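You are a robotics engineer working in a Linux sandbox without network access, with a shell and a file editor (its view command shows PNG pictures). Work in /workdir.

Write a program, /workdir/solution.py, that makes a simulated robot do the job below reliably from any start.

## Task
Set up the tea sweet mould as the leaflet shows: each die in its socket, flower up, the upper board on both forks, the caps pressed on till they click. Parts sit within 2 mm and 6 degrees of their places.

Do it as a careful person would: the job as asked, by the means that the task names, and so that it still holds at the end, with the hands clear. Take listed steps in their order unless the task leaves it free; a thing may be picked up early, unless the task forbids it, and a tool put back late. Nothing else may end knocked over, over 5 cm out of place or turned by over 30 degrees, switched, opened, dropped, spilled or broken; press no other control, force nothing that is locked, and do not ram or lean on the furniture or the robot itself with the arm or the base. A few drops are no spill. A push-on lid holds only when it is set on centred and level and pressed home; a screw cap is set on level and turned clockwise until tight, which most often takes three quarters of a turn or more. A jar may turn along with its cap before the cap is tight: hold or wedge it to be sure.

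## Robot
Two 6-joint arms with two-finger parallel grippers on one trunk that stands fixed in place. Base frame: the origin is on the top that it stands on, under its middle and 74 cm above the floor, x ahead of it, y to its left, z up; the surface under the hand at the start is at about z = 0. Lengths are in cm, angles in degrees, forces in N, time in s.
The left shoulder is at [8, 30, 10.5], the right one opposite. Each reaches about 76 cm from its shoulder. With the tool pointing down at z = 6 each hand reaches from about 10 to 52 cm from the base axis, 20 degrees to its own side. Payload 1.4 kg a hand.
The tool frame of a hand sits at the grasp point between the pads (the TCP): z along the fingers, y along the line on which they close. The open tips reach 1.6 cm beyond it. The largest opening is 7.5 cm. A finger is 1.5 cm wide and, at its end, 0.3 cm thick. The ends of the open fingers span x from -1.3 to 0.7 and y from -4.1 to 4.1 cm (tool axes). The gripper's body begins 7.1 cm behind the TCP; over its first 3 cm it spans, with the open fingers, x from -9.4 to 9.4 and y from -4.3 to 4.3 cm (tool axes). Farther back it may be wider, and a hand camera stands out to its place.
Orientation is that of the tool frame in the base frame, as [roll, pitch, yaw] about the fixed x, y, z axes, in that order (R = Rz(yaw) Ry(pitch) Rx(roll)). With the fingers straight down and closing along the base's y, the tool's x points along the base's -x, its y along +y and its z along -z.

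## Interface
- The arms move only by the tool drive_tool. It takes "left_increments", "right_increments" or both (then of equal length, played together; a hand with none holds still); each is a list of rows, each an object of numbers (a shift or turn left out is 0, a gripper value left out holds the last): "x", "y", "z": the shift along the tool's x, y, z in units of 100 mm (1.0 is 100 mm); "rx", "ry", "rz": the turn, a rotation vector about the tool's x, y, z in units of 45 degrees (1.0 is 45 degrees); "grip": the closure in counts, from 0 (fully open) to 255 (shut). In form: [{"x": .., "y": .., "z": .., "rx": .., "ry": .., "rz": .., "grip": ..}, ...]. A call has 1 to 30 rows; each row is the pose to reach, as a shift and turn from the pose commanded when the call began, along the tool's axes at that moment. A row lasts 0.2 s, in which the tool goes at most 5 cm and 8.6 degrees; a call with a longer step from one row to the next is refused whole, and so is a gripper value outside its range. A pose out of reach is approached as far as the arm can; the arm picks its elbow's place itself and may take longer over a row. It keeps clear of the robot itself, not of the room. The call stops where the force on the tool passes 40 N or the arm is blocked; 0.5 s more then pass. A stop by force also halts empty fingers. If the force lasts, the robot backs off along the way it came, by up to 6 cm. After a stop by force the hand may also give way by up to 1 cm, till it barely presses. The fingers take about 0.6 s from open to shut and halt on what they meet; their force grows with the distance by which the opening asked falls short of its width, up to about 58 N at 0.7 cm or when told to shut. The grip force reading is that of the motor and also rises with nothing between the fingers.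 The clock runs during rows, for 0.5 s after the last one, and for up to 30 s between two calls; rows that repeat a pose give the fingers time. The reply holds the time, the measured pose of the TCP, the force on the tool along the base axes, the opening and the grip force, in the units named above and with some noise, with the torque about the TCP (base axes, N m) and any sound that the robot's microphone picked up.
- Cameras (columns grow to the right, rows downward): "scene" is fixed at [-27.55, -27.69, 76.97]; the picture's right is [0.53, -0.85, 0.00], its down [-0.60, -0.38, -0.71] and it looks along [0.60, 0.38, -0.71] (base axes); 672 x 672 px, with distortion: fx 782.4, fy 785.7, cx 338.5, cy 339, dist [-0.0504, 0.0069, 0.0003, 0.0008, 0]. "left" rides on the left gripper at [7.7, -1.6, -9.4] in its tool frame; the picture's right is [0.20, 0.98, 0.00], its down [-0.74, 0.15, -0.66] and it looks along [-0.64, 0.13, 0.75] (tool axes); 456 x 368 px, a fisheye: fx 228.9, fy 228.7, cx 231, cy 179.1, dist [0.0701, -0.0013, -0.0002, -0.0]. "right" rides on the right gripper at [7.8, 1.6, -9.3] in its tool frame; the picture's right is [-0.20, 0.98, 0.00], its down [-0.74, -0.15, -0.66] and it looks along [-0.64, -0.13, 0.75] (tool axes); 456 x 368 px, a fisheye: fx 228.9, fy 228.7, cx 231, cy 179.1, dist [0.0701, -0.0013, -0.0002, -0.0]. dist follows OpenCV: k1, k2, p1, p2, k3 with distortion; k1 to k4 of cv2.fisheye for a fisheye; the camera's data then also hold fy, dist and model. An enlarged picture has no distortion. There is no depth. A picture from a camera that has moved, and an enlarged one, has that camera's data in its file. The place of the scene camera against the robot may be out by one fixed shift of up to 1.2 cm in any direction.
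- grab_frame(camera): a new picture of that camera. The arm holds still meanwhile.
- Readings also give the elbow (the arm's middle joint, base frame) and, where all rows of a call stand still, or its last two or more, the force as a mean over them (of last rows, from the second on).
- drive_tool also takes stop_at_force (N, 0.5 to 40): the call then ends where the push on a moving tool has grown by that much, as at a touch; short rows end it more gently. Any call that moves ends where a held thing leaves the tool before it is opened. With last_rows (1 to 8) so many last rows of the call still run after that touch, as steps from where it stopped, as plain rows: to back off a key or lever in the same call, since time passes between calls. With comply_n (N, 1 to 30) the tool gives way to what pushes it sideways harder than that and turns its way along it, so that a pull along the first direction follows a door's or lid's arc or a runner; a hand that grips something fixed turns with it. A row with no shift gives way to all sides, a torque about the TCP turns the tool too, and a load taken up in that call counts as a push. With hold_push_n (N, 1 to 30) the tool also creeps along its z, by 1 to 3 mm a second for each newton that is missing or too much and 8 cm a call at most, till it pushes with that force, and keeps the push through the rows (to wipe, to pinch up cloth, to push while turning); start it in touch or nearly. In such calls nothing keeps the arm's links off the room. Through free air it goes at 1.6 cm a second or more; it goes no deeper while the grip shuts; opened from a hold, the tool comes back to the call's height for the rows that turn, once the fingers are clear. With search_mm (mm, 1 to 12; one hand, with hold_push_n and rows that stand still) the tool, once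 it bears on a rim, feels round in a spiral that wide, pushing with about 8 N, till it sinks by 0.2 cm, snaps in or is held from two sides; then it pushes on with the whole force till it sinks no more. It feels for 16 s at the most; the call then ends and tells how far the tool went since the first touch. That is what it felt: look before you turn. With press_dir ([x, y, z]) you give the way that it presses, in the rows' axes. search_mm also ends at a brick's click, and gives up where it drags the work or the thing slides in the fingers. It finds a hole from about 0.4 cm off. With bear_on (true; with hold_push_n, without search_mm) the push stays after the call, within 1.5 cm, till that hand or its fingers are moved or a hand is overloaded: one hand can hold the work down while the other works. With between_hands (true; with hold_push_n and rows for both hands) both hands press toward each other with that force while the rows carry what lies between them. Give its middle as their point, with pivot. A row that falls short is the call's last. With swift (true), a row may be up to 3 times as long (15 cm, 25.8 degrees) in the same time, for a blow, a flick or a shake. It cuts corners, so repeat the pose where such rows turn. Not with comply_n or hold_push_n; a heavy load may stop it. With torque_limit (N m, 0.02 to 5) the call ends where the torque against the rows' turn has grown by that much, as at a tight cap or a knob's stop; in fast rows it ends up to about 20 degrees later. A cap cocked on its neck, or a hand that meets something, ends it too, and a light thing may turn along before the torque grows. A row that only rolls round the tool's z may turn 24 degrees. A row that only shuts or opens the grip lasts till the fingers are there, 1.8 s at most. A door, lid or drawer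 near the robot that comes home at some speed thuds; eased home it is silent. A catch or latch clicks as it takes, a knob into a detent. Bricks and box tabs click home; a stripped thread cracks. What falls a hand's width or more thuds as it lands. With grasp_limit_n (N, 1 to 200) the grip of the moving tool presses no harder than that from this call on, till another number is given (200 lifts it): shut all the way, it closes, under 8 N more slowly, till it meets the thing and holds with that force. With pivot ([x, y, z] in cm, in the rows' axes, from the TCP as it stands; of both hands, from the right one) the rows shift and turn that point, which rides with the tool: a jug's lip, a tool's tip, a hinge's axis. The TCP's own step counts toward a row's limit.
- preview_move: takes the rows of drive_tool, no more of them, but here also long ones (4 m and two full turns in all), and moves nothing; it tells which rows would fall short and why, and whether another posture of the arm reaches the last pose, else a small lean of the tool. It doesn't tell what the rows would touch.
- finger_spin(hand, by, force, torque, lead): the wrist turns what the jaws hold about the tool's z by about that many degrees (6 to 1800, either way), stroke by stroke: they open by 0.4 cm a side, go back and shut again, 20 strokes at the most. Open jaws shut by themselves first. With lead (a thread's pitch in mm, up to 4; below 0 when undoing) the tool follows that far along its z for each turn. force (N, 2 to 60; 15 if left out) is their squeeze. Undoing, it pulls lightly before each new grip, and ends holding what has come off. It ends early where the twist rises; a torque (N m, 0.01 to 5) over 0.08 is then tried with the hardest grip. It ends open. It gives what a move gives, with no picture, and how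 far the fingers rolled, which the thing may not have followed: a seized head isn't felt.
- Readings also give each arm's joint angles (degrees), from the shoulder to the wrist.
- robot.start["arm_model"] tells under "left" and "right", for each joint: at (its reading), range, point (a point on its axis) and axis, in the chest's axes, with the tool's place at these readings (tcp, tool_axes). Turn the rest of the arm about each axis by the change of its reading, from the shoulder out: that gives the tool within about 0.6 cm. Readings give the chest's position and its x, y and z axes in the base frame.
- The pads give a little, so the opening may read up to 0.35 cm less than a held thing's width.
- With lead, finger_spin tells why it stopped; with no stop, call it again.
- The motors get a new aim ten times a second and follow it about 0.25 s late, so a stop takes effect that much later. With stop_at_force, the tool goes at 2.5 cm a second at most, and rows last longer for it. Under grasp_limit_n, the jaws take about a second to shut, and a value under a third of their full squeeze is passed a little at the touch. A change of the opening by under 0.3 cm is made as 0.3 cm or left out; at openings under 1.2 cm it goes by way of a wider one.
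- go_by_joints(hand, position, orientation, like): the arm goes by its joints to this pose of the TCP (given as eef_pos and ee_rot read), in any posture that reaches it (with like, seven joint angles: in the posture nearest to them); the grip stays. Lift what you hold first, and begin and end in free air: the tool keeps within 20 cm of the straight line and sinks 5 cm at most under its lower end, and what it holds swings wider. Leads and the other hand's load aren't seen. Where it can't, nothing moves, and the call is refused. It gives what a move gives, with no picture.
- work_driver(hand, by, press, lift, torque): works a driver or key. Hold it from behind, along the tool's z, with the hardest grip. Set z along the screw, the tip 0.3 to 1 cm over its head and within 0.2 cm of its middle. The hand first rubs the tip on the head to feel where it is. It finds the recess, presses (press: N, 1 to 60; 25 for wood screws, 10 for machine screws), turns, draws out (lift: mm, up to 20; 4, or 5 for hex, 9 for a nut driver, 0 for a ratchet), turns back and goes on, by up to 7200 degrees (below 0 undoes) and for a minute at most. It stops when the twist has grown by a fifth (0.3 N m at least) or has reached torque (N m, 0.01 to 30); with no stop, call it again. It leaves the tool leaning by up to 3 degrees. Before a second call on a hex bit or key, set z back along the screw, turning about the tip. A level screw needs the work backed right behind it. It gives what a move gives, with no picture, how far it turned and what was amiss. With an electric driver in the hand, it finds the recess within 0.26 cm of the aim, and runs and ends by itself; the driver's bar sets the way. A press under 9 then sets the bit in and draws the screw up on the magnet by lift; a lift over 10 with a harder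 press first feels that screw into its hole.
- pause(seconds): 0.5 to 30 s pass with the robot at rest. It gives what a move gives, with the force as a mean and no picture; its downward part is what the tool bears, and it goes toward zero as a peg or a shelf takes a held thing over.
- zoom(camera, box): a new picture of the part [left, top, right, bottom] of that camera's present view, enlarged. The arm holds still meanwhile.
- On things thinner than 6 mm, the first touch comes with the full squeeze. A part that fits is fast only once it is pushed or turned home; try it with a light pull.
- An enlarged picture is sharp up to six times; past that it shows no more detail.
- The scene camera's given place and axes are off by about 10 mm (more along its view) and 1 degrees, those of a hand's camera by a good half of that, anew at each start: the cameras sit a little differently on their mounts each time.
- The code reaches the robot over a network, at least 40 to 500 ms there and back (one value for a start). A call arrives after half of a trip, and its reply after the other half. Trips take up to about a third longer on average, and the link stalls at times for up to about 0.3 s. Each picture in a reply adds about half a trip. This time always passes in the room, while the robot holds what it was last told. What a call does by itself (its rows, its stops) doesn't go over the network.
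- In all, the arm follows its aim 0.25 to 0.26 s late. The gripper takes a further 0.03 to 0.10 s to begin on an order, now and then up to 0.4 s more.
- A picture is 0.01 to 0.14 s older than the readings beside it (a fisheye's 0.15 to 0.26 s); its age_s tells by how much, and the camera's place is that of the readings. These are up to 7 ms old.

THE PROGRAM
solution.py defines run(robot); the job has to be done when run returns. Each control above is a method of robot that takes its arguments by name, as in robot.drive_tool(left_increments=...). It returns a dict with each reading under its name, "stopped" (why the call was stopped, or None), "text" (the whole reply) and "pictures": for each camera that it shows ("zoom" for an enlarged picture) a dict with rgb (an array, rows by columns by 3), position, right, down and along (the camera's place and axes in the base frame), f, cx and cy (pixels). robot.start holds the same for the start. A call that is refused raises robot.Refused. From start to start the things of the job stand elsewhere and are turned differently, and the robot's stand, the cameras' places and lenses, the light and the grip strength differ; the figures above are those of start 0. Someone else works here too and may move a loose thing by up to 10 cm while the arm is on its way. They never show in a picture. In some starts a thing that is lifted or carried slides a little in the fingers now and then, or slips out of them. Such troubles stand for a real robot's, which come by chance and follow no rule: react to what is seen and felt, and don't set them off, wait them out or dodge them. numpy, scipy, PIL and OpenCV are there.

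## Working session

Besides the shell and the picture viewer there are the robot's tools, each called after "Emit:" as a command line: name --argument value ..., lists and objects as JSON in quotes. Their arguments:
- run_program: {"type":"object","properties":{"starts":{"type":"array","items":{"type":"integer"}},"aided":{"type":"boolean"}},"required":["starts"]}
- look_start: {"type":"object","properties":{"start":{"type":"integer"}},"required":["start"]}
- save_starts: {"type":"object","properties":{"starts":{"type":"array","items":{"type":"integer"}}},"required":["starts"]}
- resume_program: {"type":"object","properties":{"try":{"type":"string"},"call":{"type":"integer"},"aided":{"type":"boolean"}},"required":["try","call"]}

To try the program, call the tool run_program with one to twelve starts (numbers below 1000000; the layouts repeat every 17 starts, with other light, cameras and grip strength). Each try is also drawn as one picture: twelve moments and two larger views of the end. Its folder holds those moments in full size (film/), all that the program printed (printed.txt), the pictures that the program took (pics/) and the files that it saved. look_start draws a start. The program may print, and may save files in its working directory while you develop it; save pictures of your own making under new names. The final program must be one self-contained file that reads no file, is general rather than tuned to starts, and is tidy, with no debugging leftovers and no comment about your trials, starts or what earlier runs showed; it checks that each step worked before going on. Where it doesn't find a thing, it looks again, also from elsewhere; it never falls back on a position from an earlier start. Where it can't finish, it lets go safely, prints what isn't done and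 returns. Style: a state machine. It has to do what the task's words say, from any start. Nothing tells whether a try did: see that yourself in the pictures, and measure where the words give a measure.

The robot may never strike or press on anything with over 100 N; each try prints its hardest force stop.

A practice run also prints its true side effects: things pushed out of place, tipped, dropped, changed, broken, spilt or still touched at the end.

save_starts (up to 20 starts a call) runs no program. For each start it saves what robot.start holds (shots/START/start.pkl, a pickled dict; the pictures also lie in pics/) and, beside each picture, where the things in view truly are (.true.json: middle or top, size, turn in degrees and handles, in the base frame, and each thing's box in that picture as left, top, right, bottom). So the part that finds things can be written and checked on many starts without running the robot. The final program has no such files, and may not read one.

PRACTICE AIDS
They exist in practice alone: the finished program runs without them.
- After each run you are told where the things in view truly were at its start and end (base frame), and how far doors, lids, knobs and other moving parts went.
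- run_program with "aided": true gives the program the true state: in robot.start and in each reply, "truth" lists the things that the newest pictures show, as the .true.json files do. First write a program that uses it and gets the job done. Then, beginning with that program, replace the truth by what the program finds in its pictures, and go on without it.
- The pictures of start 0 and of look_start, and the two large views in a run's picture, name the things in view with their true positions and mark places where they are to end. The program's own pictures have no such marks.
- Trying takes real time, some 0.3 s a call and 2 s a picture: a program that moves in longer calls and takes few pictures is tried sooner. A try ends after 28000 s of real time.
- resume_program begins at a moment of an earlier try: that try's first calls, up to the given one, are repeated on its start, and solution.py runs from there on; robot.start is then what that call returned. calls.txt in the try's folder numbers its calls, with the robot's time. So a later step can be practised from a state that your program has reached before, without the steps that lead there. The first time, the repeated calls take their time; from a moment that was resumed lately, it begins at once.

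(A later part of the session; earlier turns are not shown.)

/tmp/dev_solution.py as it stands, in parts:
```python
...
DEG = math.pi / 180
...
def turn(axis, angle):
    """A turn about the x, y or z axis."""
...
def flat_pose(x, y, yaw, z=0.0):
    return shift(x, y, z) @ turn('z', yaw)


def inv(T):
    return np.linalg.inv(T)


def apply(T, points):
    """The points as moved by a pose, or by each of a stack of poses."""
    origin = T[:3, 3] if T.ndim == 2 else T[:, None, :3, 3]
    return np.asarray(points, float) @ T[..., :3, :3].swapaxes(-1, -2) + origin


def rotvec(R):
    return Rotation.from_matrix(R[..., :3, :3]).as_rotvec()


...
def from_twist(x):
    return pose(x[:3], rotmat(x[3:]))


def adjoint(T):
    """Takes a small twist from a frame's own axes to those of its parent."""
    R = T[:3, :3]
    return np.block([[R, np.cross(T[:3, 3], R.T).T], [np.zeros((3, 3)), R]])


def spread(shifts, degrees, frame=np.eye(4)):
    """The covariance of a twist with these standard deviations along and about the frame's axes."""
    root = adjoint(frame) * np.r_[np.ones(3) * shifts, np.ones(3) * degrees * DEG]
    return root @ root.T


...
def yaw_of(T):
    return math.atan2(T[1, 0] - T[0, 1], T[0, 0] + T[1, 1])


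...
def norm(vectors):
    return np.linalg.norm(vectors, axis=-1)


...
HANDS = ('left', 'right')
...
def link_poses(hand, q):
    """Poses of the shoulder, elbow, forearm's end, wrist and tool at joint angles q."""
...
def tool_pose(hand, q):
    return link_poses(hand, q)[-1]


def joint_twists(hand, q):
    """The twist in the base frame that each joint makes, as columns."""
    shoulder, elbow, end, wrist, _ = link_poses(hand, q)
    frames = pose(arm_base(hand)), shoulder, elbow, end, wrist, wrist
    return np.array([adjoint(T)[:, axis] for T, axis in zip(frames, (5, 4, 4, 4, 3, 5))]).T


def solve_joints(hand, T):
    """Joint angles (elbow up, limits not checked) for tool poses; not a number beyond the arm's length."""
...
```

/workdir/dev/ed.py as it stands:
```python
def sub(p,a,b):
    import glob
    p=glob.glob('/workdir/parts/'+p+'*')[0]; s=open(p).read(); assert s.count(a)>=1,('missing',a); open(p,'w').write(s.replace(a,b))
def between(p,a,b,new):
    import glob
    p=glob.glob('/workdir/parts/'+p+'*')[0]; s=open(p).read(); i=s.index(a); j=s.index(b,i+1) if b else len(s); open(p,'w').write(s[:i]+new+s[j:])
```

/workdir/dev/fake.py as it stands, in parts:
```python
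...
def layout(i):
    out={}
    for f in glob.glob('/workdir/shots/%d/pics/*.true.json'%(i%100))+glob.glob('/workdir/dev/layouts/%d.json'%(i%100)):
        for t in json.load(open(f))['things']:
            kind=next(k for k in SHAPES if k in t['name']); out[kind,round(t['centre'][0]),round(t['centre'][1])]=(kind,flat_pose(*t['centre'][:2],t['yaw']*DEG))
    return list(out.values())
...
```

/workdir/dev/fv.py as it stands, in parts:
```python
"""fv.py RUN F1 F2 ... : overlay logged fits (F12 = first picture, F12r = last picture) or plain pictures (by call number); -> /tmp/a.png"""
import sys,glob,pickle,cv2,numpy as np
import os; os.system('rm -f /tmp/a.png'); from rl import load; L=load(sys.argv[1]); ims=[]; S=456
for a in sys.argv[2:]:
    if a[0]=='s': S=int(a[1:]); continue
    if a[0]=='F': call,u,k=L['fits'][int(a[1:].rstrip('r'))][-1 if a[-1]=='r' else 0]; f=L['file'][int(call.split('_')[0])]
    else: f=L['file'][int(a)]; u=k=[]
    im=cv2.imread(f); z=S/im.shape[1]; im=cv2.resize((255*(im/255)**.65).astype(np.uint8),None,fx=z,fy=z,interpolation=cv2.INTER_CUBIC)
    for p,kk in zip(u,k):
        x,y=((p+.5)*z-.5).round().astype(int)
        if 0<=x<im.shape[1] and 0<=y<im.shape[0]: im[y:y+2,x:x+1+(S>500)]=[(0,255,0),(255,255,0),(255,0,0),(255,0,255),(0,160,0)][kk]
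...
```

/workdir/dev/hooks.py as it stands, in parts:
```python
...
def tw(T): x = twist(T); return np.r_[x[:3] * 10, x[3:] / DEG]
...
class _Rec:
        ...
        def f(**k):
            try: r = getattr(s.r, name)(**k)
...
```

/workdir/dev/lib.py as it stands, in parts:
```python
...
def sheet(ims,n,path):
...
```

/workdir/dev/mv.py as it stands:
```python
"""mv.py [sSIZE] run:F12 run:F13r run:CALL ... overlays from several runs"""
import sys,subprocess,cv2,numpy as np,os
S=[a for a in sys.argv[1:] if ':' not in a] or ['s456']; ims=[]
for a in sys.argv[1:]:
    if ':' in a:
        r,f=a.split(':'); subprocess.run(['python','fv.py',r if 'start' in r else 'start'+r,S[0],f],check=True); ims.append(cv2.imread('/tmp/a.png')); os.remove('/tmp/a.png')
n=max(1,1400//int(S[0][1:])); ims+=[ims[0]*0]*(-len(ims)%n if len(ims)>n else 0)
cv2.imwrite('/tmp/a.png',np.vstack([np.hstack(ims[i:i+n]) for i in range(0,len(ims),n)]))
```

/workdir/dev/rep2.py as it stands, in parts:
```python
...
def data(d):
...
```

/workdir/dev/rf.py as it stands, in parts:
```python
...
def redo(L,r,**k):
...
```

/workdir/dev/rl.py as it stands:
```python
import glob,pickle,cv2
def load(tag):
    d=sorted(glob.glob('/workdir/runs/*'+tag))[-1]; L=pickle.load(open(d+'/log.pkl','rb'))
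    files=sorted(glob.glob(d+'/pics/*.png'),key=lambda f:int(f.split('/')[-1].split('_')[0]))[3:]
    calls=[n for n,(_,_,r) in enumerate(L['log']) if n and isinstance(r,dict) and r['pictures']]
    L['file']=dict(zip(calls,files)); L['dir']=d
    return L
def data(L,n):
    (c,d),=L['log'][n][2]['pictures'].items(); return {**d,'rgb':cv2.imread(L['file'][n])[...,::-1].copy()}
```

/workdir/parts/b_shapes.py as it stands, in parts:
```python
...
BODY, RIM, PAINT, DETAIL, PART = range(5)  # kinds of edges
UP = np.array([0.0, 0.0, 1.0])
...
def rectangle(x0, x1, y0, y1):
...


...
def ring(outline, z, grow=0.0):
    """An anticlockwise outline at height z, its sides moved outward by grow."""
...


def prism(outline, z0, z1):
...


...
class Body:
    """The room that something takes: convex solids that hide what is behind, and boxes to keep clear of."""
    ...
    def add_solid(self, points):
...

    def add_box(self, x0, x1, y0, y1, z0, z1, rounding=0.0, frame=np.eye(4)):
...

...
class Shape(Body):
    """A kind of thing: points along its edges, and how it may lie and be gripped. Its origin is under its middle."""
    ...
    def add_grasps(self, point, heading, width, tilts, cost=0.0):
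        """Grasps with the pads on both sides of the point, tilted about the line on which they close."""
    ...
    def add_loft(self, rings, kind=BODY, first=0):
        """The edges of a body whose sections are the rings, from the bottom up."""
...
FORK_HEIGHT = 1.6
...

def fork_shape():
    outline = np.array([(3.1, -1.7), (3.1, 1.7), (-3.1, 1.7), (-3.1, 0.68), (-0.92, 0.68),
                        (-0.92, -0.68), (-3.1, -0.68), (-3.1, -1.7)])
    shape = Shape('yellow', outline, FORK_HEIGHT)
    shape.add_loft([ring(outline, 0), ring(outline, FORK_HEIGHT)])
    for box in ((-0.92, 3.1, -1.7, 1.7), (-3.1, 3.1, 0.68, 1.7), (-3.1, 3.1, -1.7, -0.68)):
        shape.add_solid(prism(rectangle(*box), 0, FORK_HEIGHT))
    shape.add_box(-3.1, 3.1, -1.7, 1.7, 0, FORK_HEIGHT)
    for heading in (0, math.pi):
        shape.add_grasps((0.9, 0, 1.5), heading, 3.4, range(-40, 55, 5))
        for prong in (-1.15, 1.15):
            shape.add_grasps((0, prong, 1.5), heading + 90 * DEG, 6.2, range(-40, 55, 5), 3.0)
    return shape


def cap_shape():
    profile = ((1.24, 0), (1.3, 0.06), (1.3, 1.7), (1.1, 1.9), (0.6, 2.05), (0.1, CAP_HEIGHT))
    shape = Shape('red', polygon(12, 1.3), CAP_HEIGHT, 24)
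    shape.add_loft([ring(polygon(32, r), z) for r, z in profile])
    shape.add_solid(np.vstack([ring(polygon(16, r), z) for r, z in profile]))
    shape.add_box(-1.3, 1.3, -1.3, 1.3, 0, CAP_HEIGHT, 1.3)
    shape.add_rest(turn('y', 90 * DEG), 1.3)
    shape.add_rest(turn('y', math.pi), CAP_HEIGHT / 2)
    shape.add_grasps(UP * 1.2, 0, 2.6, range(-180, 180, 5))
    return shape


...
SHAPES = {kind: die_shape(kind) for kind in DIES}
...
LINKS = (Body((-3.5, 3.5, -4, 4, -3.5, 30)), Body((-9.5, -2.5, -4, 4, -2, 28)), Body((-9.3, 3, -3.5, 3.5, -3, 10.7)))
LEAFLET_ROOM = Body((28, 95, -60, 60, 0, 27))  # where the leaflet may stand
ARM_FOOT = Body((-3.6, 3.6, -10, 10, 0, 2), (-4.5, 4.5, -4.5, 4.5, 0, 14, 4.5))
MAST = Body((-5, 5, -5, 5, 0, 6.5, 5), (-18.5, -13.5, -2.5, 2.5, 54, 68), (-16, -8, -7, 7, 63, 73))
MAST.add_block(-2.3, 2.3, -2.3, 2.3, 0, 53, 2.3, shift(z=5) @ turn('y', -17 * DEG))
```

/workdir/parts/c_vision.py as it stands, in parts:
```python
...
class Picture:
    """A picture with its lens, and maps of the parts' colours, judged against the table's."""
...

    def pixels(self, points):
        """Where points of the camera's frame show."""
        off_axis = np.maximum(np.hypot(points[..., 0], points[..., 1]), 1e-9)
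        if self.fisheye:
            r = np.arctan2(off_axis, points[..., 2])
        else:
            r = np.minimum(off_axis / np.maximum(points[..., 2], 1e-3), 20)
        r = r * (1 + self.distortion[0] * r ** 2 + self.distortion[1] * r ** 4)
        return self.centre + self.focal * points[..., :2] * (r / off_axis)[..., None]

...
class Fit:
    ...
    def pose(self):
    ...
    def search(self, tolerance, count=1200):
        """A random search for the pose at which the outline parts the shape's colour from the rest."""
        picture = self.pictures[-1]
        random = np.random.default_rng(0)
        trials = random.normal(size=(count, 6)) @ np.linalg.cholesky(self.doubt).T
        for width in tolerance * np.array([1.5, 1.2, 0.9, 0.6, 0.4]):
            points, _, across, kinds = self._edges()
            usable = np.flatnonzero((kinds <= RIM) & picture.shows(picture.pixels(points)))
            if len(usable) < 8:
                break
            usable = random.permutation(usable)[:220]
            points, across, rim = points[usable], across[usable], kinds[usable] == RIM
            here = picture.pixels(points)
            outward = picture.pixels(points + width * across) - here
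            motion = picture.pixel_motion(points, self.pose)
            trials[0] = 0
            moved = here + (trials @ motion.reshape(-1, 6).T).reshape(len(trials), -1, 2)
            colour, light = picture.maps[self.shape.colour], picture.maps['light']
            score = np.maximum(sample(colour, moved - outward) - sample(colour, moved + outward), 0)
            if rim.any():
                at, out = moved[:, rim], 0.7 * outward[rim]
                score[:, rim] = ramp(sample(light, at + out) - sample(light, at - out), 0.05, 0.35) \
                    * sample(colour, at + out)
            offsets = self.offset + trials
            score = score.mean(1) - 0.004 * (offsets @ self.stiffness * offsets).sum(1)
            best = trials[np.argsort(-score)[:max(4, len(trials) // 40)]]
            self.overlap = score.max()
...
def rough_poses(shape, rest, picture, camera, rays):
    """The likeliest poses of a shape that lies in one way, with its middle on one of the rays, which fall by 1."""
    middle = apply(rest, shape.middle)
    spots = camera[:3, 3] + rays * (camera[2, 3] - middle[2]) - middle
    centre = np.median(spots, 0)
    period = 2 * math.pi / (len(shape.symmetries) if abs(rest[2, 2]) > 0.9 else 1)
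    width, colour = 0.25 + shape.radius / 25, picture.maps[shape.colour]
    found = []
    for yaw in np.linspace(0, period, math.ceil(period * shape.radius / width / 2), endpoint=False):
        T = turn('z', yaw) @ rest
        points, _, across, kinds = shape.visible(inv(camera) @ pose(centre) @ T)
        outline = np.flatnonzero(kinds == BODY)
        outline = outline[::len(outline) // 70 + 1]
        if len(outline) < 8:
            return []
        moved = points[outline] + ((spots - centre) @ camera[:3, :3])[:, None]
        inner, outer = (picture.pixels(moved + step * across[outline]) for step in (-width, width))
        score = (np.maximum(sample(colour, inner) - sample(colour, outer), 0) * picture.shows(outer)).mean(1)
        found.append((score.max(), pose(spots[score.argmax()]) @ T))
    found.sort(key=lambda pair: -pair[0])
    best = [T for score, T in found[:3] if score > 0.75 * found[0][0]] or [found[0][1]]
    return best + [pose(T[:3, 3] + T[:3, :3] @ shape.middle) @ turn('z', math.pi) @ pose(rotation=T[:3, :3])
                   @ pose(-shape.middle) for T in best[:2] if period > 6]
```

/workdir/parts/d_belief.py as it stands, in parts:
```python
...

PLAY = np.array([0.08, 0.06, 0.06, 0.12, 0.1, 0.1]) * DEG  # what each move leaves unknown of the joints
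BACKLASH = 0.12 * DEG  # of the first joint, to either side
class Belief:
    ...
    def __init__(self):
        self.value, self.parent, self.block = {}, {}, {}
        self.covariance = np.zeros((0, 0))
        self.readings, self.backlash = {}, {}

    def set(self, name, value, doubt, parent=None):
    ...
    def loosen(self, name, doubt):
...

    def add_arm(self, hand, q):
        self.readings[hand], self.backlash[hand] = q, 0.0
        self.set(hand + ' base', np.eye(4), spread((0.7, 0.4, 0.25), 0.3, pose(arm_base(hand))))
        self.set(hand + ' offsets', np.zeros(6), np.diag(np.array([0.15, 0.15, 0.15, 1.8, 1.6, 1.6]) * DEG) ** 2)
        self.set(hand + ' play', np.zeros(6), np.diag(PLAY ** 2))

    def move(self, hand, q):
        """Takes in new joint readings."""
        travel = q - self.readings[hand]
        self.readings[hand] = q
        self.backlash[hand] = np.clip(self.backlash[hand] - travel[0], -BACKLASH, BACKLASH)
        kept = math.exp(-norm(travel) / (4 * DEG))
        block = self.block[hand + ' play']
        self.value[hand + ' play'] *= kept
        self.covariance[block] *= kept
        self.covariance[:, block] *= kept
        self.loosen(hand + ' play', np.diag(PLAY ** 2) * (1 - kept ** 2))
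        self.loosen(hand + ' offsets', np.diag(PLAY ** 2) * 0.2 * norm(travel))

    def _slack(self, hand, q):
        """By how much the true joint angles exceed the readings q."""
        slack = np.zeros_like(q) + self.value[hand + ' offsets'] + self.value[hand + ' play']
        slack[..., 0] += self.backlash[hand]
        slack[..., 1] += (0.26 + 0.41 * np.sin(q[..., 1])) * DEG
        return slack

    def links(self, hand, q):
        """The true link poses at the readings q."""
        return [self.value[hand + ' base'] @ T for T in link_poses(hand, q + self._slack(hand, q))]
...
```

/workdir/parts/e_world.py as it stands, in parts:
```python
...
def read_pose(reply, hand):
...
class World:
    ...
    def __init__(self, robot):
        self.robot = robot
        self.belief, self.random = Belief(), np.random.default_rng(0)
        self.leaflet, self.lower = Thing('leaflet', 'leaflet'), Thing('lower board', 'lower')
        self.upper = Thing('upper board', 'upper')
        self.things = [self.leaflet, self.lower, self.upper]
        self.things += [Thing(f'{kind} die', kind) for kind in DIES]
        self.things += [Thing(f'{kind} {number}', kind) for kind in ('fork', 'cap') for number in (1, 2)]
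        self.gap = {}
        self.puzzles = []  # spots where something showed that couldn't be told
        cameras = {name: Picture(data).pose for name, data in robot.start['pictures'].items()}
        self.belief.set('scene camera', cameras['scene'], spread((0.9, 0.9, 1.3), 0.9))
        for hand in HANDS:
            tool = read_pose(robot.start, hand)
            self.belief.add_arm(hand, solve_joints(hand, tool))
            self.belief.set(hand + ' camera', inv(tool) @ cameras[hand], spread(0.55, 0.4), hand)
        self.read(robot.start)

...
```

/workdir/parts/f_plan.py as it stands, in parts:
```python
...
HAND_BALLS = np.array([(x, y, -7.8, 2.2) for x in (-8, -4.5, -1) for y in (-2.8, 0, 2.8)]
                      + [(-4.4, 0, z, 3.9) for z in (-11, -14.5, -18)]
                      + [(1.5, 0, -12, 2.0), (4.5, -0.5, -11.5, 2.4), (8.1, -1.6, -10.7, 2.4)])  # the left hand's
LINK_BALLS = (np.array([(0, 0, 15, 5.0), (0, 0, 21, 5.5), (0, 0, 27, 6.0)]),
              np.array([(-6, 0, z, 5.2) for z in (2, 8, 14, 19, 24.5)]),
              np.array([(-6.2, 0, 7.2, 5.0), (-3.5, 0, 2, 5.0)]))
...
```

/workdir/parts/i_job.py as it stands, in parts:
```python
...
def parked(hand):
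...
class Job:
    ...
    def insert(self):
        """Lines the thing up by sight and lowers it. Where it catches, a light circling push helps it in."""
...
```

```bash
cd /workdir/dev && cat > rep8.py <<'E'
from rep2 import *
d='/workdir/runs/015_start15'; b,q0,O=data(d); h='right'
C=inv(O[h][0][2]); B=flat_pose(48.7,-12.3,-46.5*DEG)
obs=[(q,B@inv(P)@inv(C)) for k,q,P,E in O[h][1:24]]
s=least_squares(lambda x:np.concatenate([rotvec(T@inv(turn('z',x[3])@tool_pose(h,q+np.r_[0,0,0,x[:3]]))) for q,T in obs]),np.zeros(4)); print(s.x/DEG,np.std(s.fun)/DEG)
for (q,T),r in sorted(zip(obs,s.fun.reshape(-1,3)),key=lambda o:o[0][1][0,3]):
    R=tool_pose(h,q+np.r_[0,0,0,s.x[:3]])
    print((q/DEG).round().astype(int),'p',R[:3,3],'dp',T[:3,3]-R[:3,3],'dr',r/DEG)
E
python rep8.py; cat ../shots/15/pics/*scene*.true.json | python -c "
import json,sys
for t in json.load(sys.stdin)['things']: print(t['name'],t.get('centre'),t.get('size'),t.get('yaw'))"
```

```text
[ 9.9 -2.0 -1.2  0.3] 0.3886878660586359
[ 50  -1 119  79  20  41] p [ 15.9 -22.2  10.8] dp [ 3.9 -1.0 -1.0] dr [ 0.4  0.6  0.1]
[-13  -4 109  80  -1  26] p [ 21.4 -30.7  14.1] dp [ 4.1 -0.6 -0.9] dr [-0.8 -0.2  0.2]
[ 54  40  58  60  -6 -33] p [ 32.5   7.0   8.6] dp [ 3.4 -1.0 -0.9] dr [ 0.3  0.2  0.3]
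[ -1  -9 107  55 -25  42] p [ 32.1 -20.5  18.1] dp [ 4.1 -0.6 -0.8] dr [-0.8  0.7  0.3]
[41 32 64 75 -3 89] p [ 33.2   0.9  13.1] dp [ 3.0 -0.7 -0.9] dr [-0.5  0.7 -0.0]
[39 33 75 62 -3 87] p [ 34.3   0.5   7.3] dp [ 3.0 -0.7 -0.9] dr [-0.4  0.8  0.1]
[ 58  31  90  51  37 -84] p [37.7 -4.3  7.3] dp [ 4.0 -0.9 -1.1] dr [ 0.8  0.4  0.6]
[ 57  29  84  60  37 -84] p [37.9 -4.7 11.4] dp [ 4.0 -1.0 -1.2] dr [ 0.9  0.6  0.4]
[32 29 71 56  0 -9] p [41.4 -7.8 11.0] dp [ 2.9 -0.7 -0.9] dr [-0.4  0.2  0.1]
[  6   9  90  50 -20  46] p [ 40.8 -17.3  17.2] dp [ 3.5 -0.5 -1.0] dr [-0.4 -0.2  0.1]
[  6  27  82  67 -39 105] p [ 42.7 -11.6  14.7] dp [ 2.5 -0.6 -0.6] dr [ 0.2 -0.1  0.1]
[ 31  30  80  45  -1 -10] p [42.3 -8.1  6.7] dp [ 3.0 -0.7 -0.8] dr [-0.3  0.2  0.1]
[ 10  17  94  40   9  21] p [ 44.1 -23.8   8.6] dp [ 3.2 -0.4 -0.9] dr [-0.4  0.1  0.1]
[ 28  28  80  45  22  51] p [ 45.6 -11.5   7.6] dp [ 3.1 -0.7 -1.0] dr [ 0.4  0.1  0.2]
[ 28  30  71  53  21  49] p [ 46.6 -11.5  10.6] dp [ 2.7 -0.6 -0.9] dr [ 0.0 -0.1  0.1]
[ 19  37  57  60   3   7] p [ 48.7 -15.2  11.2] dp [ 1.7 -0.6 -0.7] dr [-0.1  0.2 -0.1]
[ 18  40  57  58   3   7] p [ 49.9 -15.3   9.4] dp [ 1.6 -0.7 -0.7] dr [ 0.0  0.1 -0.0]
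[ 18  39  64  51   3   7] p [ 49.9 -15.2   6.7] dp [ 1.8 -0.6 -0.7] dr [-0.1  0.1  0.0]
[ 14  37  58  54   5   9] p [ 52.0 -19.0  11.4] dp [ 1.6 -0.6 -0.7] dr [-0.2 -0.3 -0.3]
[ 14  41  55  53   4   8] p [ 53.4 -18.7   9.8] dp [ 1.5 -0.6 -0.7] dr [-0.2 -0.2 -0.3]
[ 14  40  63  46   4   8] p [ 53.4 -18.7   6.9] dp [ 1.7 -0.6 -0.8] dr [-0.2 -0.1 -0.2]
[  2  40  50  57 -17 -35] p [ 55.5 -25.1  13.0] dp [ 1.1 -0.8 -0.7] dr [ 0.4 -0.6 -0.8]
[  3  47  41  59 -17 -36] p [ 57.6 -24.4  11.9] dp [ 0.7 -0.7 -0.6] dr [ 0.4 -0.6 -0.8]
lower die board [48.7, -12.3, 4.3] [35.6, 7.2, 8.7] -47.0
round sweet die [17.6, -27.6, 2.0] [3.2, 3.2, 4.0] 85.0
square sweet die [35.2, 6.8, 2.0] [2.6, 2.6, 4.0] 89.0
oval sweet die [37.0, 13.2, 2.0] [2.4, 3.8, 4.0] -146.0
hexagonal sweet die [16.2, -11.3, 2.0] [3.4, 2.9, 4.0] -100.0
diamond sweet die [47.0, -24.4, 2.0] [3.0, 4.0, 4.0] 117.0
upper cup board [35.0, -23.2, 1.2] [32.0, 5.6, 2.4] -46.0
spacer fork [49.8, -42.6, 0.8] [6.2, 3.4, 1.6] -159.0
spacer fork [40.0, -55.3, 0.8] [6.2, 3.4, 1.6] -112.0
red post cap [53.6, -48.6, 1.1] [2.6, 2.6, 2.1] 16.0
red post cap [34.5, -36.5, 1.1] [2.6, 2.6, 2.1] 19.0
sweet mould leaflet [64.9, -3.2, 13.3] [42.0, 19.3, 26.5] -53.0
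```

```bash
cd /workdir/dev && grep -h -E "identify" ../runs/015_start5/notes.txt | grep -E "cap" | head; echo; grep -h "identify" ../runs/01[45]*/notes.txt | awk '{for(i=1;i<=NF;i++) if($i ~ /^F[0-9]/){ if ($(i-1)+0>10 && substr($(i+1),2)+0>0.6) print}}' | head -20; cat > ext.py <<'E'
import sys; sys.argv=sys.argv[:1]
from fake import *
np.set_printoptions(precision=0)
allp=[]
for i in range(17):
    L=layout(i); lf=[T for k,T in L if k=='leaflet']
    P=np.array([T[:3,3] for k,T in L if k!='leaflet']); allp.append(P)
    if not lf: print(i,'no leaflet'); continue
    F=inv(lf[0]); st=pickle.load(open('../shots/%d/start.pkl'%i,'rb')); out=[]
    for h in HANDS:
        for q in (solve_joints(h,read_pose(st,h)),parked(h)):
            l=link_poses(h,q); out.append(max(max((apply(F@T,b[:,:3])[:,1]+b[:,3]).max() for T,b in zip(l,LINK_BALLS)),(apply(F@l[-1],HAND_BALLS[:,:3])[:,1]+HAND_BALLS[:,3]).max()))
    print(i,lf[0][:2,3],'%.0f'%(yaw_of(lf[0])/DEG),'origin',F[:2,3],'arm y',np.array(out))
P=np.vstack(allp); print(P.min(0),P.max(0),np.hypot(P[:,0]-6,abs(P[:,1])-30).max(),np.hypot(P[:,0]-6,abs(P[:,1])-30).min(),norm(P).min())
E
python ext.py
```

```text
27 18s identify cap scene rival 0 [25.6 -12.1 -0.0] 0.00 0.00 F16 q0.94 p0.00 e13 s38 [0.9 -1.4 -1.2 -0.1 -0.4 -2.0]
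28 18s identify cap scene rival 0 [39.7 -12.2 -0.0] 0.00 0.00 F17 q0.00 p0.00 e0 s0 [0.0 0.0 0.0 0.0 0.0 0.0]
29 18s identify cap scene rival 0 [33.7 -19.0 -0.0] 0.00 0.00 F18 q0.00 p0.00 e0 s0 [0.0 0.0 0.0 0.0 0.0 0.0]
45 64s identify cap right rival 0 [32.5 -18.5 2.1] 0.00 180.00 F40 q0.81 p0.00 e12 s48 [-1.4 -0.3 1.7 0.6 0.1 -1.8]

29 20s identify cap scene rival 0 [77.1 21.3 1.3] 105.88 90.00 F18 q0.67 p0.00 e13 s36 [0.2 1.4 -1.7 15.9 -0.5 -0.0]
23 19s identify cap scene rival 0 [14.5 -14.5 1.3] -74.12 90.00 F12 q0.76 p0.00 e3 s34 [-0.3 -0.3 3.6 0.2 -0.0 0.0]
440 569s identify square left rival 0.50 [39.1 18.7 1.3] -90.00 90.00 F228 q0.61 p0.00 e18 s30 [0.7 -2.0 -3.5 3.6 -2.5 3.0]
28 17s identify cap scene rival 0 [36.7 21.0 1.3] -105.88 90.00 F19 q0.65 p0.00 e5 s30 [0.5 -4.6 -0.7 -7.9 -0.0 -0.0]
37 45s identify cap left rival 0 [43.5 -15.9 3.9] -105.88 90.00 F28 q0.66 p0.00 e8 s38 [0.2 0.7 -2.1 12.2 -0.2 0.1]
47 54s identify cap left rival 0 [49.2 -24.3 4.9] -127.06 90.00 F41 q0.65 p0.00 e13 s55 [0.3 2.2 -5.1 18.7 0.4 0.0]
38 59s identify cap left rival 0 [32.8 -5.1 3.9] -127.06 90.00 F28 q0.68 p0.00 e7 s39 [-0.1 0.8 -3.8 3.8 -0.0 0.0]
16 18s identify square scene rival 0.75 [44.2 -20.1 4.0] 0.00 180.00 F5 q0.76 p0.00 e3 s34 [0.6 3.3 -0.7 -0.1 0.0 -19.7]
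45 64s identify cap right rival 0 [32.5 -18.5 2.1] 0.00 180.00 F40 q0.81 p0.00 e12 s48 [-1.4 -0.3 1.7 0.6 0.1 -1.8]
0 [ 65.   3.] -106 origin [ 20. -62.] arm y [-16. -53.   0. -26.]
1 [ 61. -20.] -53 origin [-53. -37.] arm y [ 20.  12.  -9. -43.]
2 [ 64. -15.] -96 origin [ -8. -65.] arm y [-13. -47.  -6. -37.]
3 [66. -9.] -91 origin [ -8. -66.] arm y [-11. -44. -10. -42.]
4 [62. -9.] -84 origin [-16. -61.] arm y [ -2. -33.  -8. -43.]
5 [ 64.   6.] -101 origin [ 18. -61.] arm y [-38. -48.  -1. -29.]
6 [ 66.   0.] -119 origin [ 32. -57.] arm y [-59. -61.   6. -13.]
7 [66. -4.] -46 origin [-49. -44.] arm y [ 18.   8. -23. -53.]
8 [ 49.   9.] -54 origin [-21. -45.] arm y [ 15.   3. -17. -51.]
9 [ 54.  15.] -44 origin [-29. -49.] arm y [  6.   4. -61. -58.]
10 [ 70.  12.] -106 origin [ 31. -63.] arm y [-18. -55.  -1. -28.]
11 [62. -1.] -102 origin [ 12. -61.] arm y [-13. -49.  -0. -28.]
12 no leaflet
13 [ 62.   8.] -98 origin [ 16. -60.] arm y [-10. -45.  -1. -31.]
14 [ 62. -10.] -55 origin [-44. -45.] arm y [ 12.   3. -53. -51.]
15 [65. -3.] -53 origin [-42. -50.] arm y [ 13.  -1. -22. -56.]
16 [61. -5.] -75 origin [-21. -58.] arm y [  4. -23. -11. -48.]
[  6. -55.   0.] [ 69.  50.   0.] 63.66419715978518 8.958794561770015 9.464142856064674
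```

```bash
cd /workdir/dev && cat > /tmp/e1.py <<'E'
import sys; sys.path.insert(0,'/workdir/dev')
from ed import *
# ---- shapes
between('b','def fork_shape','def cap_shape','''def fork_shape():
    outline = np.array([(3.1, -1.7), (3.1, 1.7), (-3.1, 1.7), (-3.1, 0.65), (-0.95, 0.65),
                        (-0.95, -0.65), (-3.1, -0.65), (-3.1, -1.7)])
    shape = Shape('yellow', outline, FORK_HEIGHT)
    shape.add_loft([ring(outline, 0.04), ring(outline, FORK_HEIGHT - 0.04)])
    for box in ((-0.95, 3.1, -1.7, 1.7), (-3.1, 3.1, 0.65, 1.7), (-3.1, 3.1, -1.7, -0.65)):
        shape.add_solid(prism(rectangle(*box), 0.04, FORK_HEIGHT - 0.04))
    shape.add_box(-3.1, 3.1, -1.7, 1.7, 0, FORK_HEIGHT)
    for heading in (0, math.pi):
        shape.add_grasps((0.9, 0, FORK_HEIGHT), heading, 3.4, range(-40, 55, 5))
        for prong in (-1.15, 1.15):
            shape.add_grasps((0, prong, FORK_HEIGHT), heading + 90 * DEG, 6.2, range(-40, 55, 5), 3.0)
    return shape


''')
sub('b','''    shape.add_grasps(UP * 1.2, 0, 2.6, range(-180, 180, 5))
''','''    shape.add_grasps(UP * 1.2, 0, 2.6, range(-120, 125, 5))
    shape.add_grasps(UP * 0.85, 0, 2.6, range(125, 240, 5))
''')
sub('b','''LEAFLET_ROOM = Body((28, 95, -60, 60, 0, 27))  # where the leaflet may stand
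''','''LEAFLET_ROOM = Body((28, 95, -60, 60, 0, 27))  # where the leaflet may stand
BEHIND_LEAFLET = Body((-200, 200, 14, 100, 0, 150))  # the table ends there, so the arms keep out
''')
# ---- belief
between('d','    def add_arm','    def _slack','''    def add_arm(self, hand, q):
        """Round the posture q, the offsets of the joints turn the tool much more than they shift it."""
        self.readings[hand], self.backlash[hand] = q, 0.0
        tcp = pose(tool_pose(hand, q)[:3, 3])
        self.set(hand + ' base', np.eye(4), spread(0.5, 0.3, tcp))
        self.set(hand + ' offsets', np.zeros(6), np.diag(OFFSETS ** 2))
        self.set(hand + ' play', np.zeros(6), np.diag(PLAY ** 2))
        tie = np.eye(len(self.covariance))
        tie[self.block[hand + ' base'], self.block[hand + ' offsets']][:3] = \\
            -adjoint(inv(tcp))[:3] @ joint_twists(hand, q)
        self.covariance = tie @ self.covariance @ tie.T

    def move(self, hand, q):
        """Takes in new joint readings. An error that is unusually large also changes with the posture."""
        travel = q - self.readings[hand]
        self.readings[hand] = q
        self.backlash[hand] = np.clip(self.backlash[hand] - travel[0], -BACKLASH, BACKLASH)
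        kept = math.exp(-norm(travel) / (4 * DEG))
        block = self.block[hand + ' play']
        self.value[hand + ' play'] *= kept
        self.covariance[block] *= kept
        self.covariance[:, block] *= kept
        self.loosen(hand + ' play', np.diag(PLAY ** 2) * (1 - kept ** 2))
        self.loosen(hand + ' offsets', np.diag(PLAY ** 2) * 0.2 * norm(travel))
        excess = np.maximum(abs(self.value[hand + ' base'][:3, 3]) - 1.5, 0)
        self.loosen(hand + ' base', spread(0.3 * excess + 0.1 * norm(excess), 0) * norm(travel[:4]))

''')
sub('d','PLAY = np','OFFSETS = np.array([0.2, 0.3, 0.3, 3.2, 2.2, 3.2]) * DEG  # by which the readings of the joints may be off\nPLAY = np')
sub('e','spread(0.55, 0.4), hand)','spread(0.7, 0.4), hand)')
E
python /tmp/e1.py && python rep.py
```

```text
/015_start0 n>4.5: 1 rms 1.8 [-2.2  1.2 -1.9 -0.6  0.3 -0.6] [ 1.8  0.1  0.9  0.6  0.1 -0.7]
/015_start1 n>4.5: 1 rms 1.8 [ 2.2  0.8  0.5  0.9 -0.2 -0.2] [ 0.7  0.2  1.8  0.0 -0.2 -0.3]
015_start12 n>4.5: 1 rms 2.0 [ 3.5  1.3 -0.3  1.3  0.6 -0.6] [ 1.5  2.0  1.5 -0.0  0.7 -0.1]
015_start13 n>4.5: 0 rms 1.7 [ 0.9  0.5 -6.6  0.4  0.5 -0.6] [-2.1  1.2  3.4 -1.0 -0.1 -0.6]
015_start14 n>4.5: 0 rms 1.7 [-0.7  0.5 -1.4 -0.5 -0.3 -0.2] [ 1.5  1.5 -0.3  0.8 -0.2 -0.5]
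015_start15 n>4.5: 10 rms 4.7 [ 0.0  0.0  0.0  0.0  0.0  0.0] [11.3 -3.0 -2.2  1.6 -0.2 -1.4]
0 3 2 2 3 4 1 1 1 1 2 1 1 2 7 5 1 0 2 2 2 6 4 4 2 1 2 4 2 1 2 1 2 2 1 1 3 2 2 1 1 1 4 5 1 5 1 1 1 3 21 4 4 4 2 3 2 2 15 7 3 3 3 5 16 3
015_start16 n>4.5: 0 rms 1.7 [ 2.0  0.6 -0.2  1.4 -0.1 -0.7] [ 0.6 -1.2 -1.2  0.5 -0.1 -0.6]
/015_start4 n>4.5: 0 rms 1.5 [-0.5  1.5  1.2 -0.1  0.2 -0.6] [-1.0  1.8 -0.8 -0.6  0.4 -0.3]
/015_start5 n>4.5: 1 rms 1.6 [ 2.5  1.1  0.8  1.1  0.3 -0.9] [ 4.4 -0.5  1.3  1.7  0.2 -0.7]
/015_start6 n>4.5: 3 rms 2.5 [ 0.4  1.7 -1.9  0.1  0.4 -0.6] [ 1.5 -1.1  5.8  0.3 -0.7 -0.6]
/015_start8 n>4.5: 2 rms 1.9 [ 2.3  3.0 -1.7  1.2  0.8 -0.4] [ 1.9 -0.5 -0.0  1.0  0.6 -0.6]
/015_start9 n>4.5: 4 rms 2.5 [-2.4 -1.8  3.9 -1.0 -0.9  0.0] [ 1.3  1.6  2.8  0.1 -0.3 -0.4]
015_start15 n>4.5: 11 rms 4.5 [ 0.0  0.0  0.0  0.0  0.0  0.0] [11.9 -3.1 -2.7  1.5 -0.3 -1.5]
0 3 2 2 3 4 1 1 1 1 2 1 1 2 7 5 1 0 2 2 2 6 4 4 2 1 2 3 2 1 1 1 2 2 1 1 3 2 2 1 1 1 4 5 1 5 2 1 1 3 19 2 4 5 4 2 1 2 18 8 3 3 3 5 12 2
```

```bash
cd /workdir/dev && cat > /tmp/e2.py <<'E'
import sys; sys.path.insert(0,'/workdir/dev')
from ed import *
sub('d','''        tie = np.eye(len(self.covariance))
        tie[self.block[hand + ' base'], self.block[hand + ' offsets']][:3] = \\
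            -adjoint(inv(tcp))[:3] @ joint_twists(hand, q)
''','''        self.levers[hand] = adjoint(inv(tcp))[:3] @ joint_twists(hand, q)
        tie = np.eye(len(self.covariance))
        tie[self.block[hand + ' base'], self.block[hand + ' offsets']][:3] = -self.levers[hand]
''')
sub('d','self.readings, self.backlash = {}, {}','self.readings, self.backlash, self.levers = {}, {}, {}')
sub('d',"abs(self.value[hand + ' base'][:3, 3]) - 1.5","abs(self.levers[hand] @ self.value[hand + ' offsets']) - 1.5")
E
python /tmp/e2.py && python rep.py | head -14
```

```text
/015_start0 n>4.5: 1 rms 1.8 [-2.2  1.2 -1.9 -0.6  0.3 -0.6] [ 1.8  0.1  0.9  0.6  0.1 -0.7]
/015_start1 n>4.5: 1 rms 1.8 [ 2.2  0.8  0.5  0.9 -0.2 -0.2] [ 0.7  0.2  1.8  0.0 -0.2 -0.3]
015_start12 n>4.5: 1 rms 2.0 [ 3.5  1.3 -0.3  1.3  0.6 -0.6] [ 1.5  2.0  1.5 -0.0  0.7 -0.1]
015_start13 n>4.5: 0 rms 1.7 [ 0.9  0.5 -6.6  0.4  0.5 -0.6] [-2.1  1.2  3.4 -1.0 -0.1 -0.6]
015_start14 n>4.5: 0 rms 1.7 [-0.7  0.5 -1.4 -0.5 -0.3 -0.2] [ 1.5  1.5 -0.3  0.8 -0.2 -0.5]
015_start15 n>4.5: 1 rms 2.1 [ 0.0  0.0  0.0  0.0  0.0  0.0] [10.6 -2.6 -1.1  2.5 -0.1 -0.8]
0 3 2 2 3 3 1 1 1 1 2 1 1 1 2 2 1 1 1 2 1 2 2 3 1 1 2 3 1 1 2 1 2 2 1 1 3 2 2 1 1 1 4 3 2 5 1 1 1 1 4 3 3 3 1 1 1 1 4 2 3 2 3 3 3 1
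015_start16 n>4.5: 0 rms 1.7 [ 2.0  0.6 -0.2  1.4 -0.1 -0.7] [ 0.6 -1.2 -1.2  0.5 -0.1 -0.6]
/015_start4 n>4.5: 0 rms 1.5 [-0.5  1.5  1.2 -0.1  0.2 -0.6] [-1.0  1.8 -0.8 -0.6  0.4 -0.3]
/015_start5 n>4.5: 1 rms 1.6 [ 2.5  1.1  0.8  1.1  0.3 -0.9] [ 4.4 -0.5  1.2  1.7  0.2 -0.7]
/015_start6 n>4.5: 3 rms 2.5 [ 0.4  1.7 -1.9  0.1  0.4 -0.6] [ 1.5 -1.1  5.8  0.3 -0.7 -0.6]
/015_start8 n>4.5: 2 rms 1.9 [ 2.3  3.0 -1.7  1.2  0.8 -0.4] [ 1.9 -0.5 -0.0  1.0  0.6 -0.6]
/015_start9 n>4.5: 4 rms 2.5 [-2.4 -1.8  3.9 -1.0 -0.9  0.0] [ 1.3  1.6  2.8  0.1 -0.3 -0.4]
015_start15 n>4.5: 1 rms 2.1 [ 0.0  0.0  0.0  0.0  0.0  0.0] [10.7 -2.7 -1.3  2.5 -0.2 -0.8]
```

```bash
cd /workdir && for s in 4 1 9 12 16; do grep -B1 -A1 "MOVED" runs/015_start$s/notes.txt | grep -v -E "lower|^--|nudge|STATE|align|travel" | cut -c1-130 | head -14; echo; done
```

```text
81 140s   first diamond die right F76 q0.46 p0.39 e21 s71 [1.2 -4.3 -4.6 -12.1 -7.8 -2.2]
81 140s   MOVED diamond die 5.29
81 140s track diamond die right 1.55 F77 q0.56 p0.41 e24 s70 [1.4 -4.5 -5.4 -12.0 -7.6 -2.8]

27 48s   first leaflet left F13 q0.96 p0.00 e94 s9 [-3.2 -7.1 3.3 -1.0 0.9 0.2]
27 48s   MOVED leaflet 5.80
27 48s track leaflet left 2.10 F14 q0.95 p0.00 e94 s9 [-2.3 -7.8 0.0 -0.7 0.7 0.2]
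129 284s   first hexagonal die right F146 q0.34 p0.22 e25 s43 [-2.0 -3.2 -1.2 -4.4 1.8 -0.2]
129 284s   MOVED hexagonal die 14.09
129 284s track hexagonal die right 1.25 F147 q0.97 p0.95 e26 s42 [-0.2 -0.3 -6.4 0.1 -0.1 -0.0]

52 95s   first hexagonal die left F48 q0.15 p0.27 e31 s70 [-1.3 1.5 -0.1 -0.5 -1.0 0.6]
52 95s   MOVED hexagonal die 4.77
52 95s track hexagonal die left 1.89 F49 q0.97 p0.97 e31 s72 [3.2 8.3 1.6 0.6 -0.1 -0.0]
189 273s   first diamond die left F105 q0.42 p0.33 e28 s76 [3.5 -0.7 -0.2 -6.2 -5.5 1.6]
189 273s   MOVED diamond die 4.63
189 273s track diamond die left 3.33 F106 q0.97 p0.95 e28 s75 [3.8 -0.8 3.5 0.6 0.3 0.2]
205 294s   first diamond die left F112 q0.89 p0.83 e19 s43 [-0.0 0.0 -3.4 -0.9 -0.9 0.5]
205 294s   MOVED diamond die 9.53
205 294s track diamond die left 0.74 F113 q0.89 p0.83 e19 s43 [-0.0 0.0 -3.4 -0.9 -0.9 0.5]

38 56s   first leaflet right F30 q0.99 p0.00 e108 s6 [-5.5 3.4 -6.5 1.0 1.1 0.8]
38 56s   MOVED leaflet 5.84
38 56s track leaflet right 4.36 F31 q0.99 p0.00 e108 s6 [-5.4 3.6 -7.0 1.0 1.3 1.2]
233 300s   first diamond die left F117 q0.50 p0.28 e20 s67 [-2.2 -6.8 -4.4 -11.1 7.3 2.1]
233 300s   MOVED diamond die 5.39
233 300s track diamond die left 1.61 F118 q0.59 p0.29 e22 s68 [-1.4 -7.9 -4.6 -12.4 5.5 5.3]
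237 307s   first diamond die left F120 q0.58 p0.31 e23 s44 [0.1 0.4 0.3 0.2 0.1 0.6]
237 307s   MOVED diamond die 17.11
237 307s track diamond die left 1.89 F121 q0.92 p0.90 e21 s44 [2.7 6.0 7.2 11.7 -6.4 -5.3]
365 473s   first upper board left F180 q0.32 p0.00 e98 s38 [1.0 0.4 -3.7 -0.8 1.2 -0.3]
365 473s   MOVED upper board 20.33
365 473s track upper board left 1.46 F181 q0.99 p0.00 e95 s37 [-0.7 0.2 -7.2 -0.1 -0.5 -0.1]

246 317s   first diamond die left F146 q0.43 p0.58 e18 s41 [0.5 1.3 -0.7 0.7 -2.7 -0.1]
246 317s   MOVED diamond die 12.25
246 317s track diamond die left 0.84 F147 q0.91 p0.87 e20 s41 [0.2 0.7 -4.2 0.3 0.1 -0.1]
```

```bash
cd /workdir/dev && cat > /tmp/t.py <<'E'
import sys; sys.path.insert(0,'/workdir/dev')
from rf import *
np.set_printoptions(precision=1)
for tag,F in (('015_start4',76),('015_start12',117),('015_start9',105),('015_start9',48),('015_start1',146),('015_start16',146),('015_start12',180)):
    L=load(tag); r=dict(L['refit'][F]); sh=SHAPES[r['kind']]; d0=r['doubt']
    for name,d in (('tr',spread(.5,1)),('tr.7',spread(.7,.7)),('both',d0+spread(.6,25/sh.radius+3,pose(sh.middle)))):
        r['doubt']=d; f=redo(L,r,search=True); print(tag,F,name,'%.2f %.2f'%(f.quality,f.paint),tw(from_twist(f.offset)))
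E
python /tmp/t.py; python mv.py 4:F76 12:F117
```

```text
015_start4 76 tr 0.25 0.08 [  2.5  -7.7 -14.6  -1.4  -2.9  -0.7]
015_start4 76 tr.7 0.27 0.06 [  2.7 -10.3 -17.8  -0.5  -1.2  -0.2]
015_start4 76 both 0.56 0.39 [  1.5  -4.8  -5.8 -11.8  -7.5  -2.9]
015_start12 117 tr 0.40 0.09 [-2.8 -7.8 -8.3 -0.2  1.3  0.5]
015_start12 117 tr.7 0.40 0.11 [-2.8 -7.9 -8.4  0.1  1.0  0.3]
015_start12 117 both 0.59 0.29 [ -1.4  -7.9  -4.6 -12.5   5.5   5.3]
015_start9 105 tr 0.98 0.96 [ 3.6 -0.6  3.8  0.5  0.1  0.3]
015_start9 105 tr.7 0.98 0.96 [ 3.6 -0.6  3.8  0.5  0.1  0.3]
015_start9 105 both 0.98 0.96 [ 3.6 -0.5  3.8  0.6  0.2  0.3]
015_start9 48 tr 0.97 0.97 [ 3.2  8.3  1.7  0.6 -0.1 -0.0]
015_start9 48 tr.7 0.97 0.97 [ 3.2  8.3  1.7  0.6 -0.1 -0.0]
015_start9 48 both 0.97 0.97 [ 3.2  8.3  1.7  0.6 -0.1 -0.0]
015_start1 146 tr 0.97 0.95 [-0.2 -0.3 -6.4  0.1 -0.1 -0.0]
015_start1 146 tr.7 0.97 0.95 [-0.2 -0.3 -6.4  0.1 -0.0 -0.0]
015_start1 146 both 0.97 0.95 [-0.2 -0.3 -6.4  0.1 -0.1 -0.0]
015_start16 146 tr 0.91 0.87 [ 0.2  0.7 -4.1  0.3  0.2 -0.0]
015_start16 146 tr.7 0.91 0.87 [ 0.2  0.7 -4.1  0.2  0.2 -0.0]
015_start16 146 both 0.91 0.87 [ 0.2  0.7 -4.2  0.3  0.1 -0.1]
015_start12 180 tr 0.99 0.00 [-0.7  0.2 -7.2 -0.1 -0.5 -0.1]
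015_start12 180 tr.7 0.99 0.00 [-0.7  0.2 -7.2 -0.1 -0.5 -0.1]
015_start12 180 both 0.99 0.00 [-0.7  0.2 -7.2 -0.1 -0.5 -0.1]
```

View /tmp/a.png

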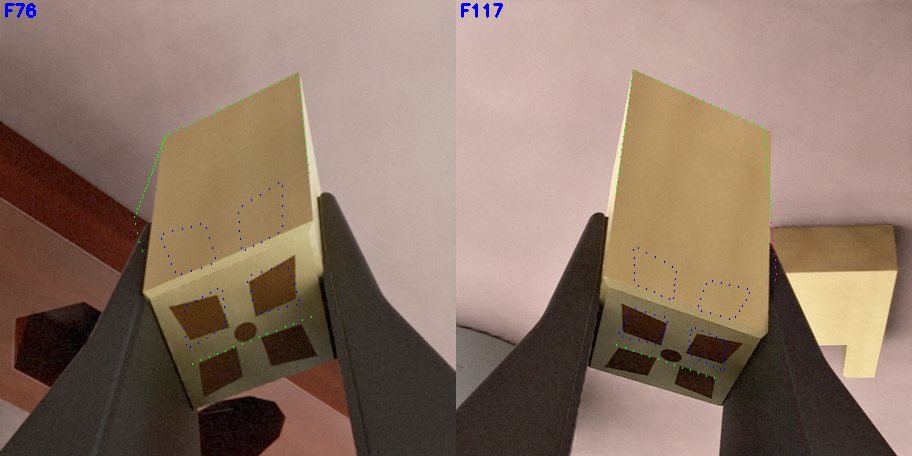

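```bash
cd /workdir/dev && cat > /tmp/t.py <<'E'
import sys; sys.path.insert(0,'/workdir/dev')
from rf import *
ims=[]
for tag,F,pt in (('015_start4',76,(235,362)),('015_start12',117,(215,370))):
    L=load(tag); r=L['refit'][F]; P=[Picture(data(L,int(c.split('_')[0])),r['table']) for c in r['calls']]
    p=P[0]; k=p.size[0]/456; c=p.rgb[int(pt[1]*k),int(pt[0]*k)]; lg=np.log(c+6); print(c,lg[:2]-lg[1:]-r['table'][:2],lg[1]-r['table'][2],r['table'])
    ims+=[cv2.resize(cv2.cvtColor((255*x.maps['yellow']).astype(np.uint8),cv2.COLOR_GRAY2BGR),(340,340)) for x in P]
sheet(ims,4,'/tmp/a.png')
E
python /tmp/t.py
```

```text
[ 21.96   9.79   4.15] [ 0.37  0.37] -2.0433133 [ 0.20  0.07  4.80]
[ 50.81  44.00  27.53] [-0.11  0.34] -0.87625337 [ 0.23  0.06  4.79]
```

View /tmp/a.png

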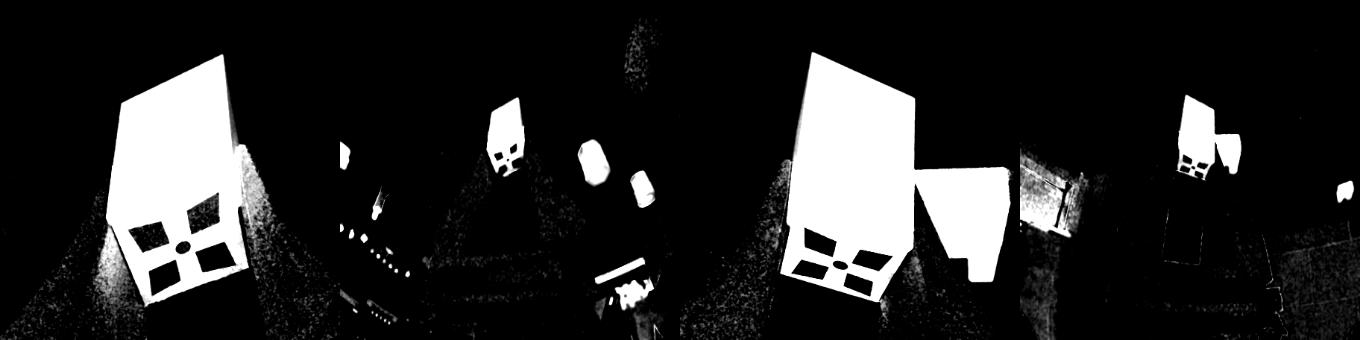

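```bash
cd /workdir/dev && cat > /tmp/t2.py <<'E'
import sys; sys.path.insert(0,'/workdir/dev')
from rf import *
import collections
rng=np.random.default_rng(0); R=collections.defaultdict(list)
for s in (4,12,9,16,13):
    L=load('015_start%d'%s)
    for r in L['refit']:
        m=re.search(r'track (\w+) die (left|right).* q([\d.]+)',r['line'])
        if not m or float(m[3])<.55 or rng.random()>(.8 if m[1] in('diamond','square') else .3): continue
        r=dict(r); sh=SHAPES[r['kind']]
        r['guess']=r['guess']@from_twist(rng.normal(size=6)*np.r_[[.3]*3,[2*DEG]*3]); r['doubt']=r['doubt']+spread(.5,25/sh.radius+3,pose(sh.middle))
        R[m[1]].append((float(m[3]),redo(L,r,search=True).quality))
for k,v in R.items(): v=np.array(v); print(k,len(v),'lost',(v[:,1]<v[:,0]-.12).sum(),'false',((v[:,1]<v[:,0]-.12)&(v[:,1]>.55)).sum(),v.mean(0))
E
python /tmp/t2.py; cat > /tmp/e3.py <<'E'
import sys; sys.path.insert(0,'/workdir/dev')
from ed import *
sub('c','''    def pixels(self, points):''','''    def silhouettes(self, shape, distance):
        """The map of the colour of a shape at this distance, with the patches of paint on it filled in."""
        size = 2 * int(0.45 * self.focal[0] / max(distance, 5)) + 1 if PAINT in shape.kinds else 1
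        return cv2.morphologyEx(self.maps[shape.colour], cv2.MORPH_CLOSE, np.ones((size, size)))

    def pixels(self, points):''')
sub('c','''        random = np.random.default_rng(0)
        trials''','''        colour, light = picture.silhouettes(self.shape, norm(self.guess[:3, 3])), picture.maps['light']
        random = np.random.default_rng(0)
        trials''')
sub('c','''            colour, light = picture.maps[self.shape.colour], picture.maps['light']
''','')
sub('c','''shape.radius / 25, picture.maps[shape.colour]''','''shape.radius / 25, picture.silhouettes(shape, norm(centre - camera[:3, 3]))''')
sub('d',"' offsets']) - 1.5, 0)","' offsets']) - 1.3, 0)")
E
python /tmp/e3.py; echo; python /tmp/t2.py
```

```text
square 62 lost 1 false 0 [ 0.93  0.93]
hexagonal 22 lost 1 false 0 [ 0.96  0.93]
diamond 49 lost 5 false 2 [ 0.90  0.87]
round 23 lost 2 false 1 [ 0.90  0.86]
oval 19 lost 4 false 1 [ 0.93  0.85]

square 62 lost 7 false 2 [ 0.93  0.89]
hexagonal 22 lost 1 false 0 [ 0.96  0.94]
diamond 49 lost 2 false 1 [ 0.90  0.90]
round 23 lost 2 false 1 [ 0.90  0.86]
oval 19 lost 6 false 2 [ 0.93  0.79]
```

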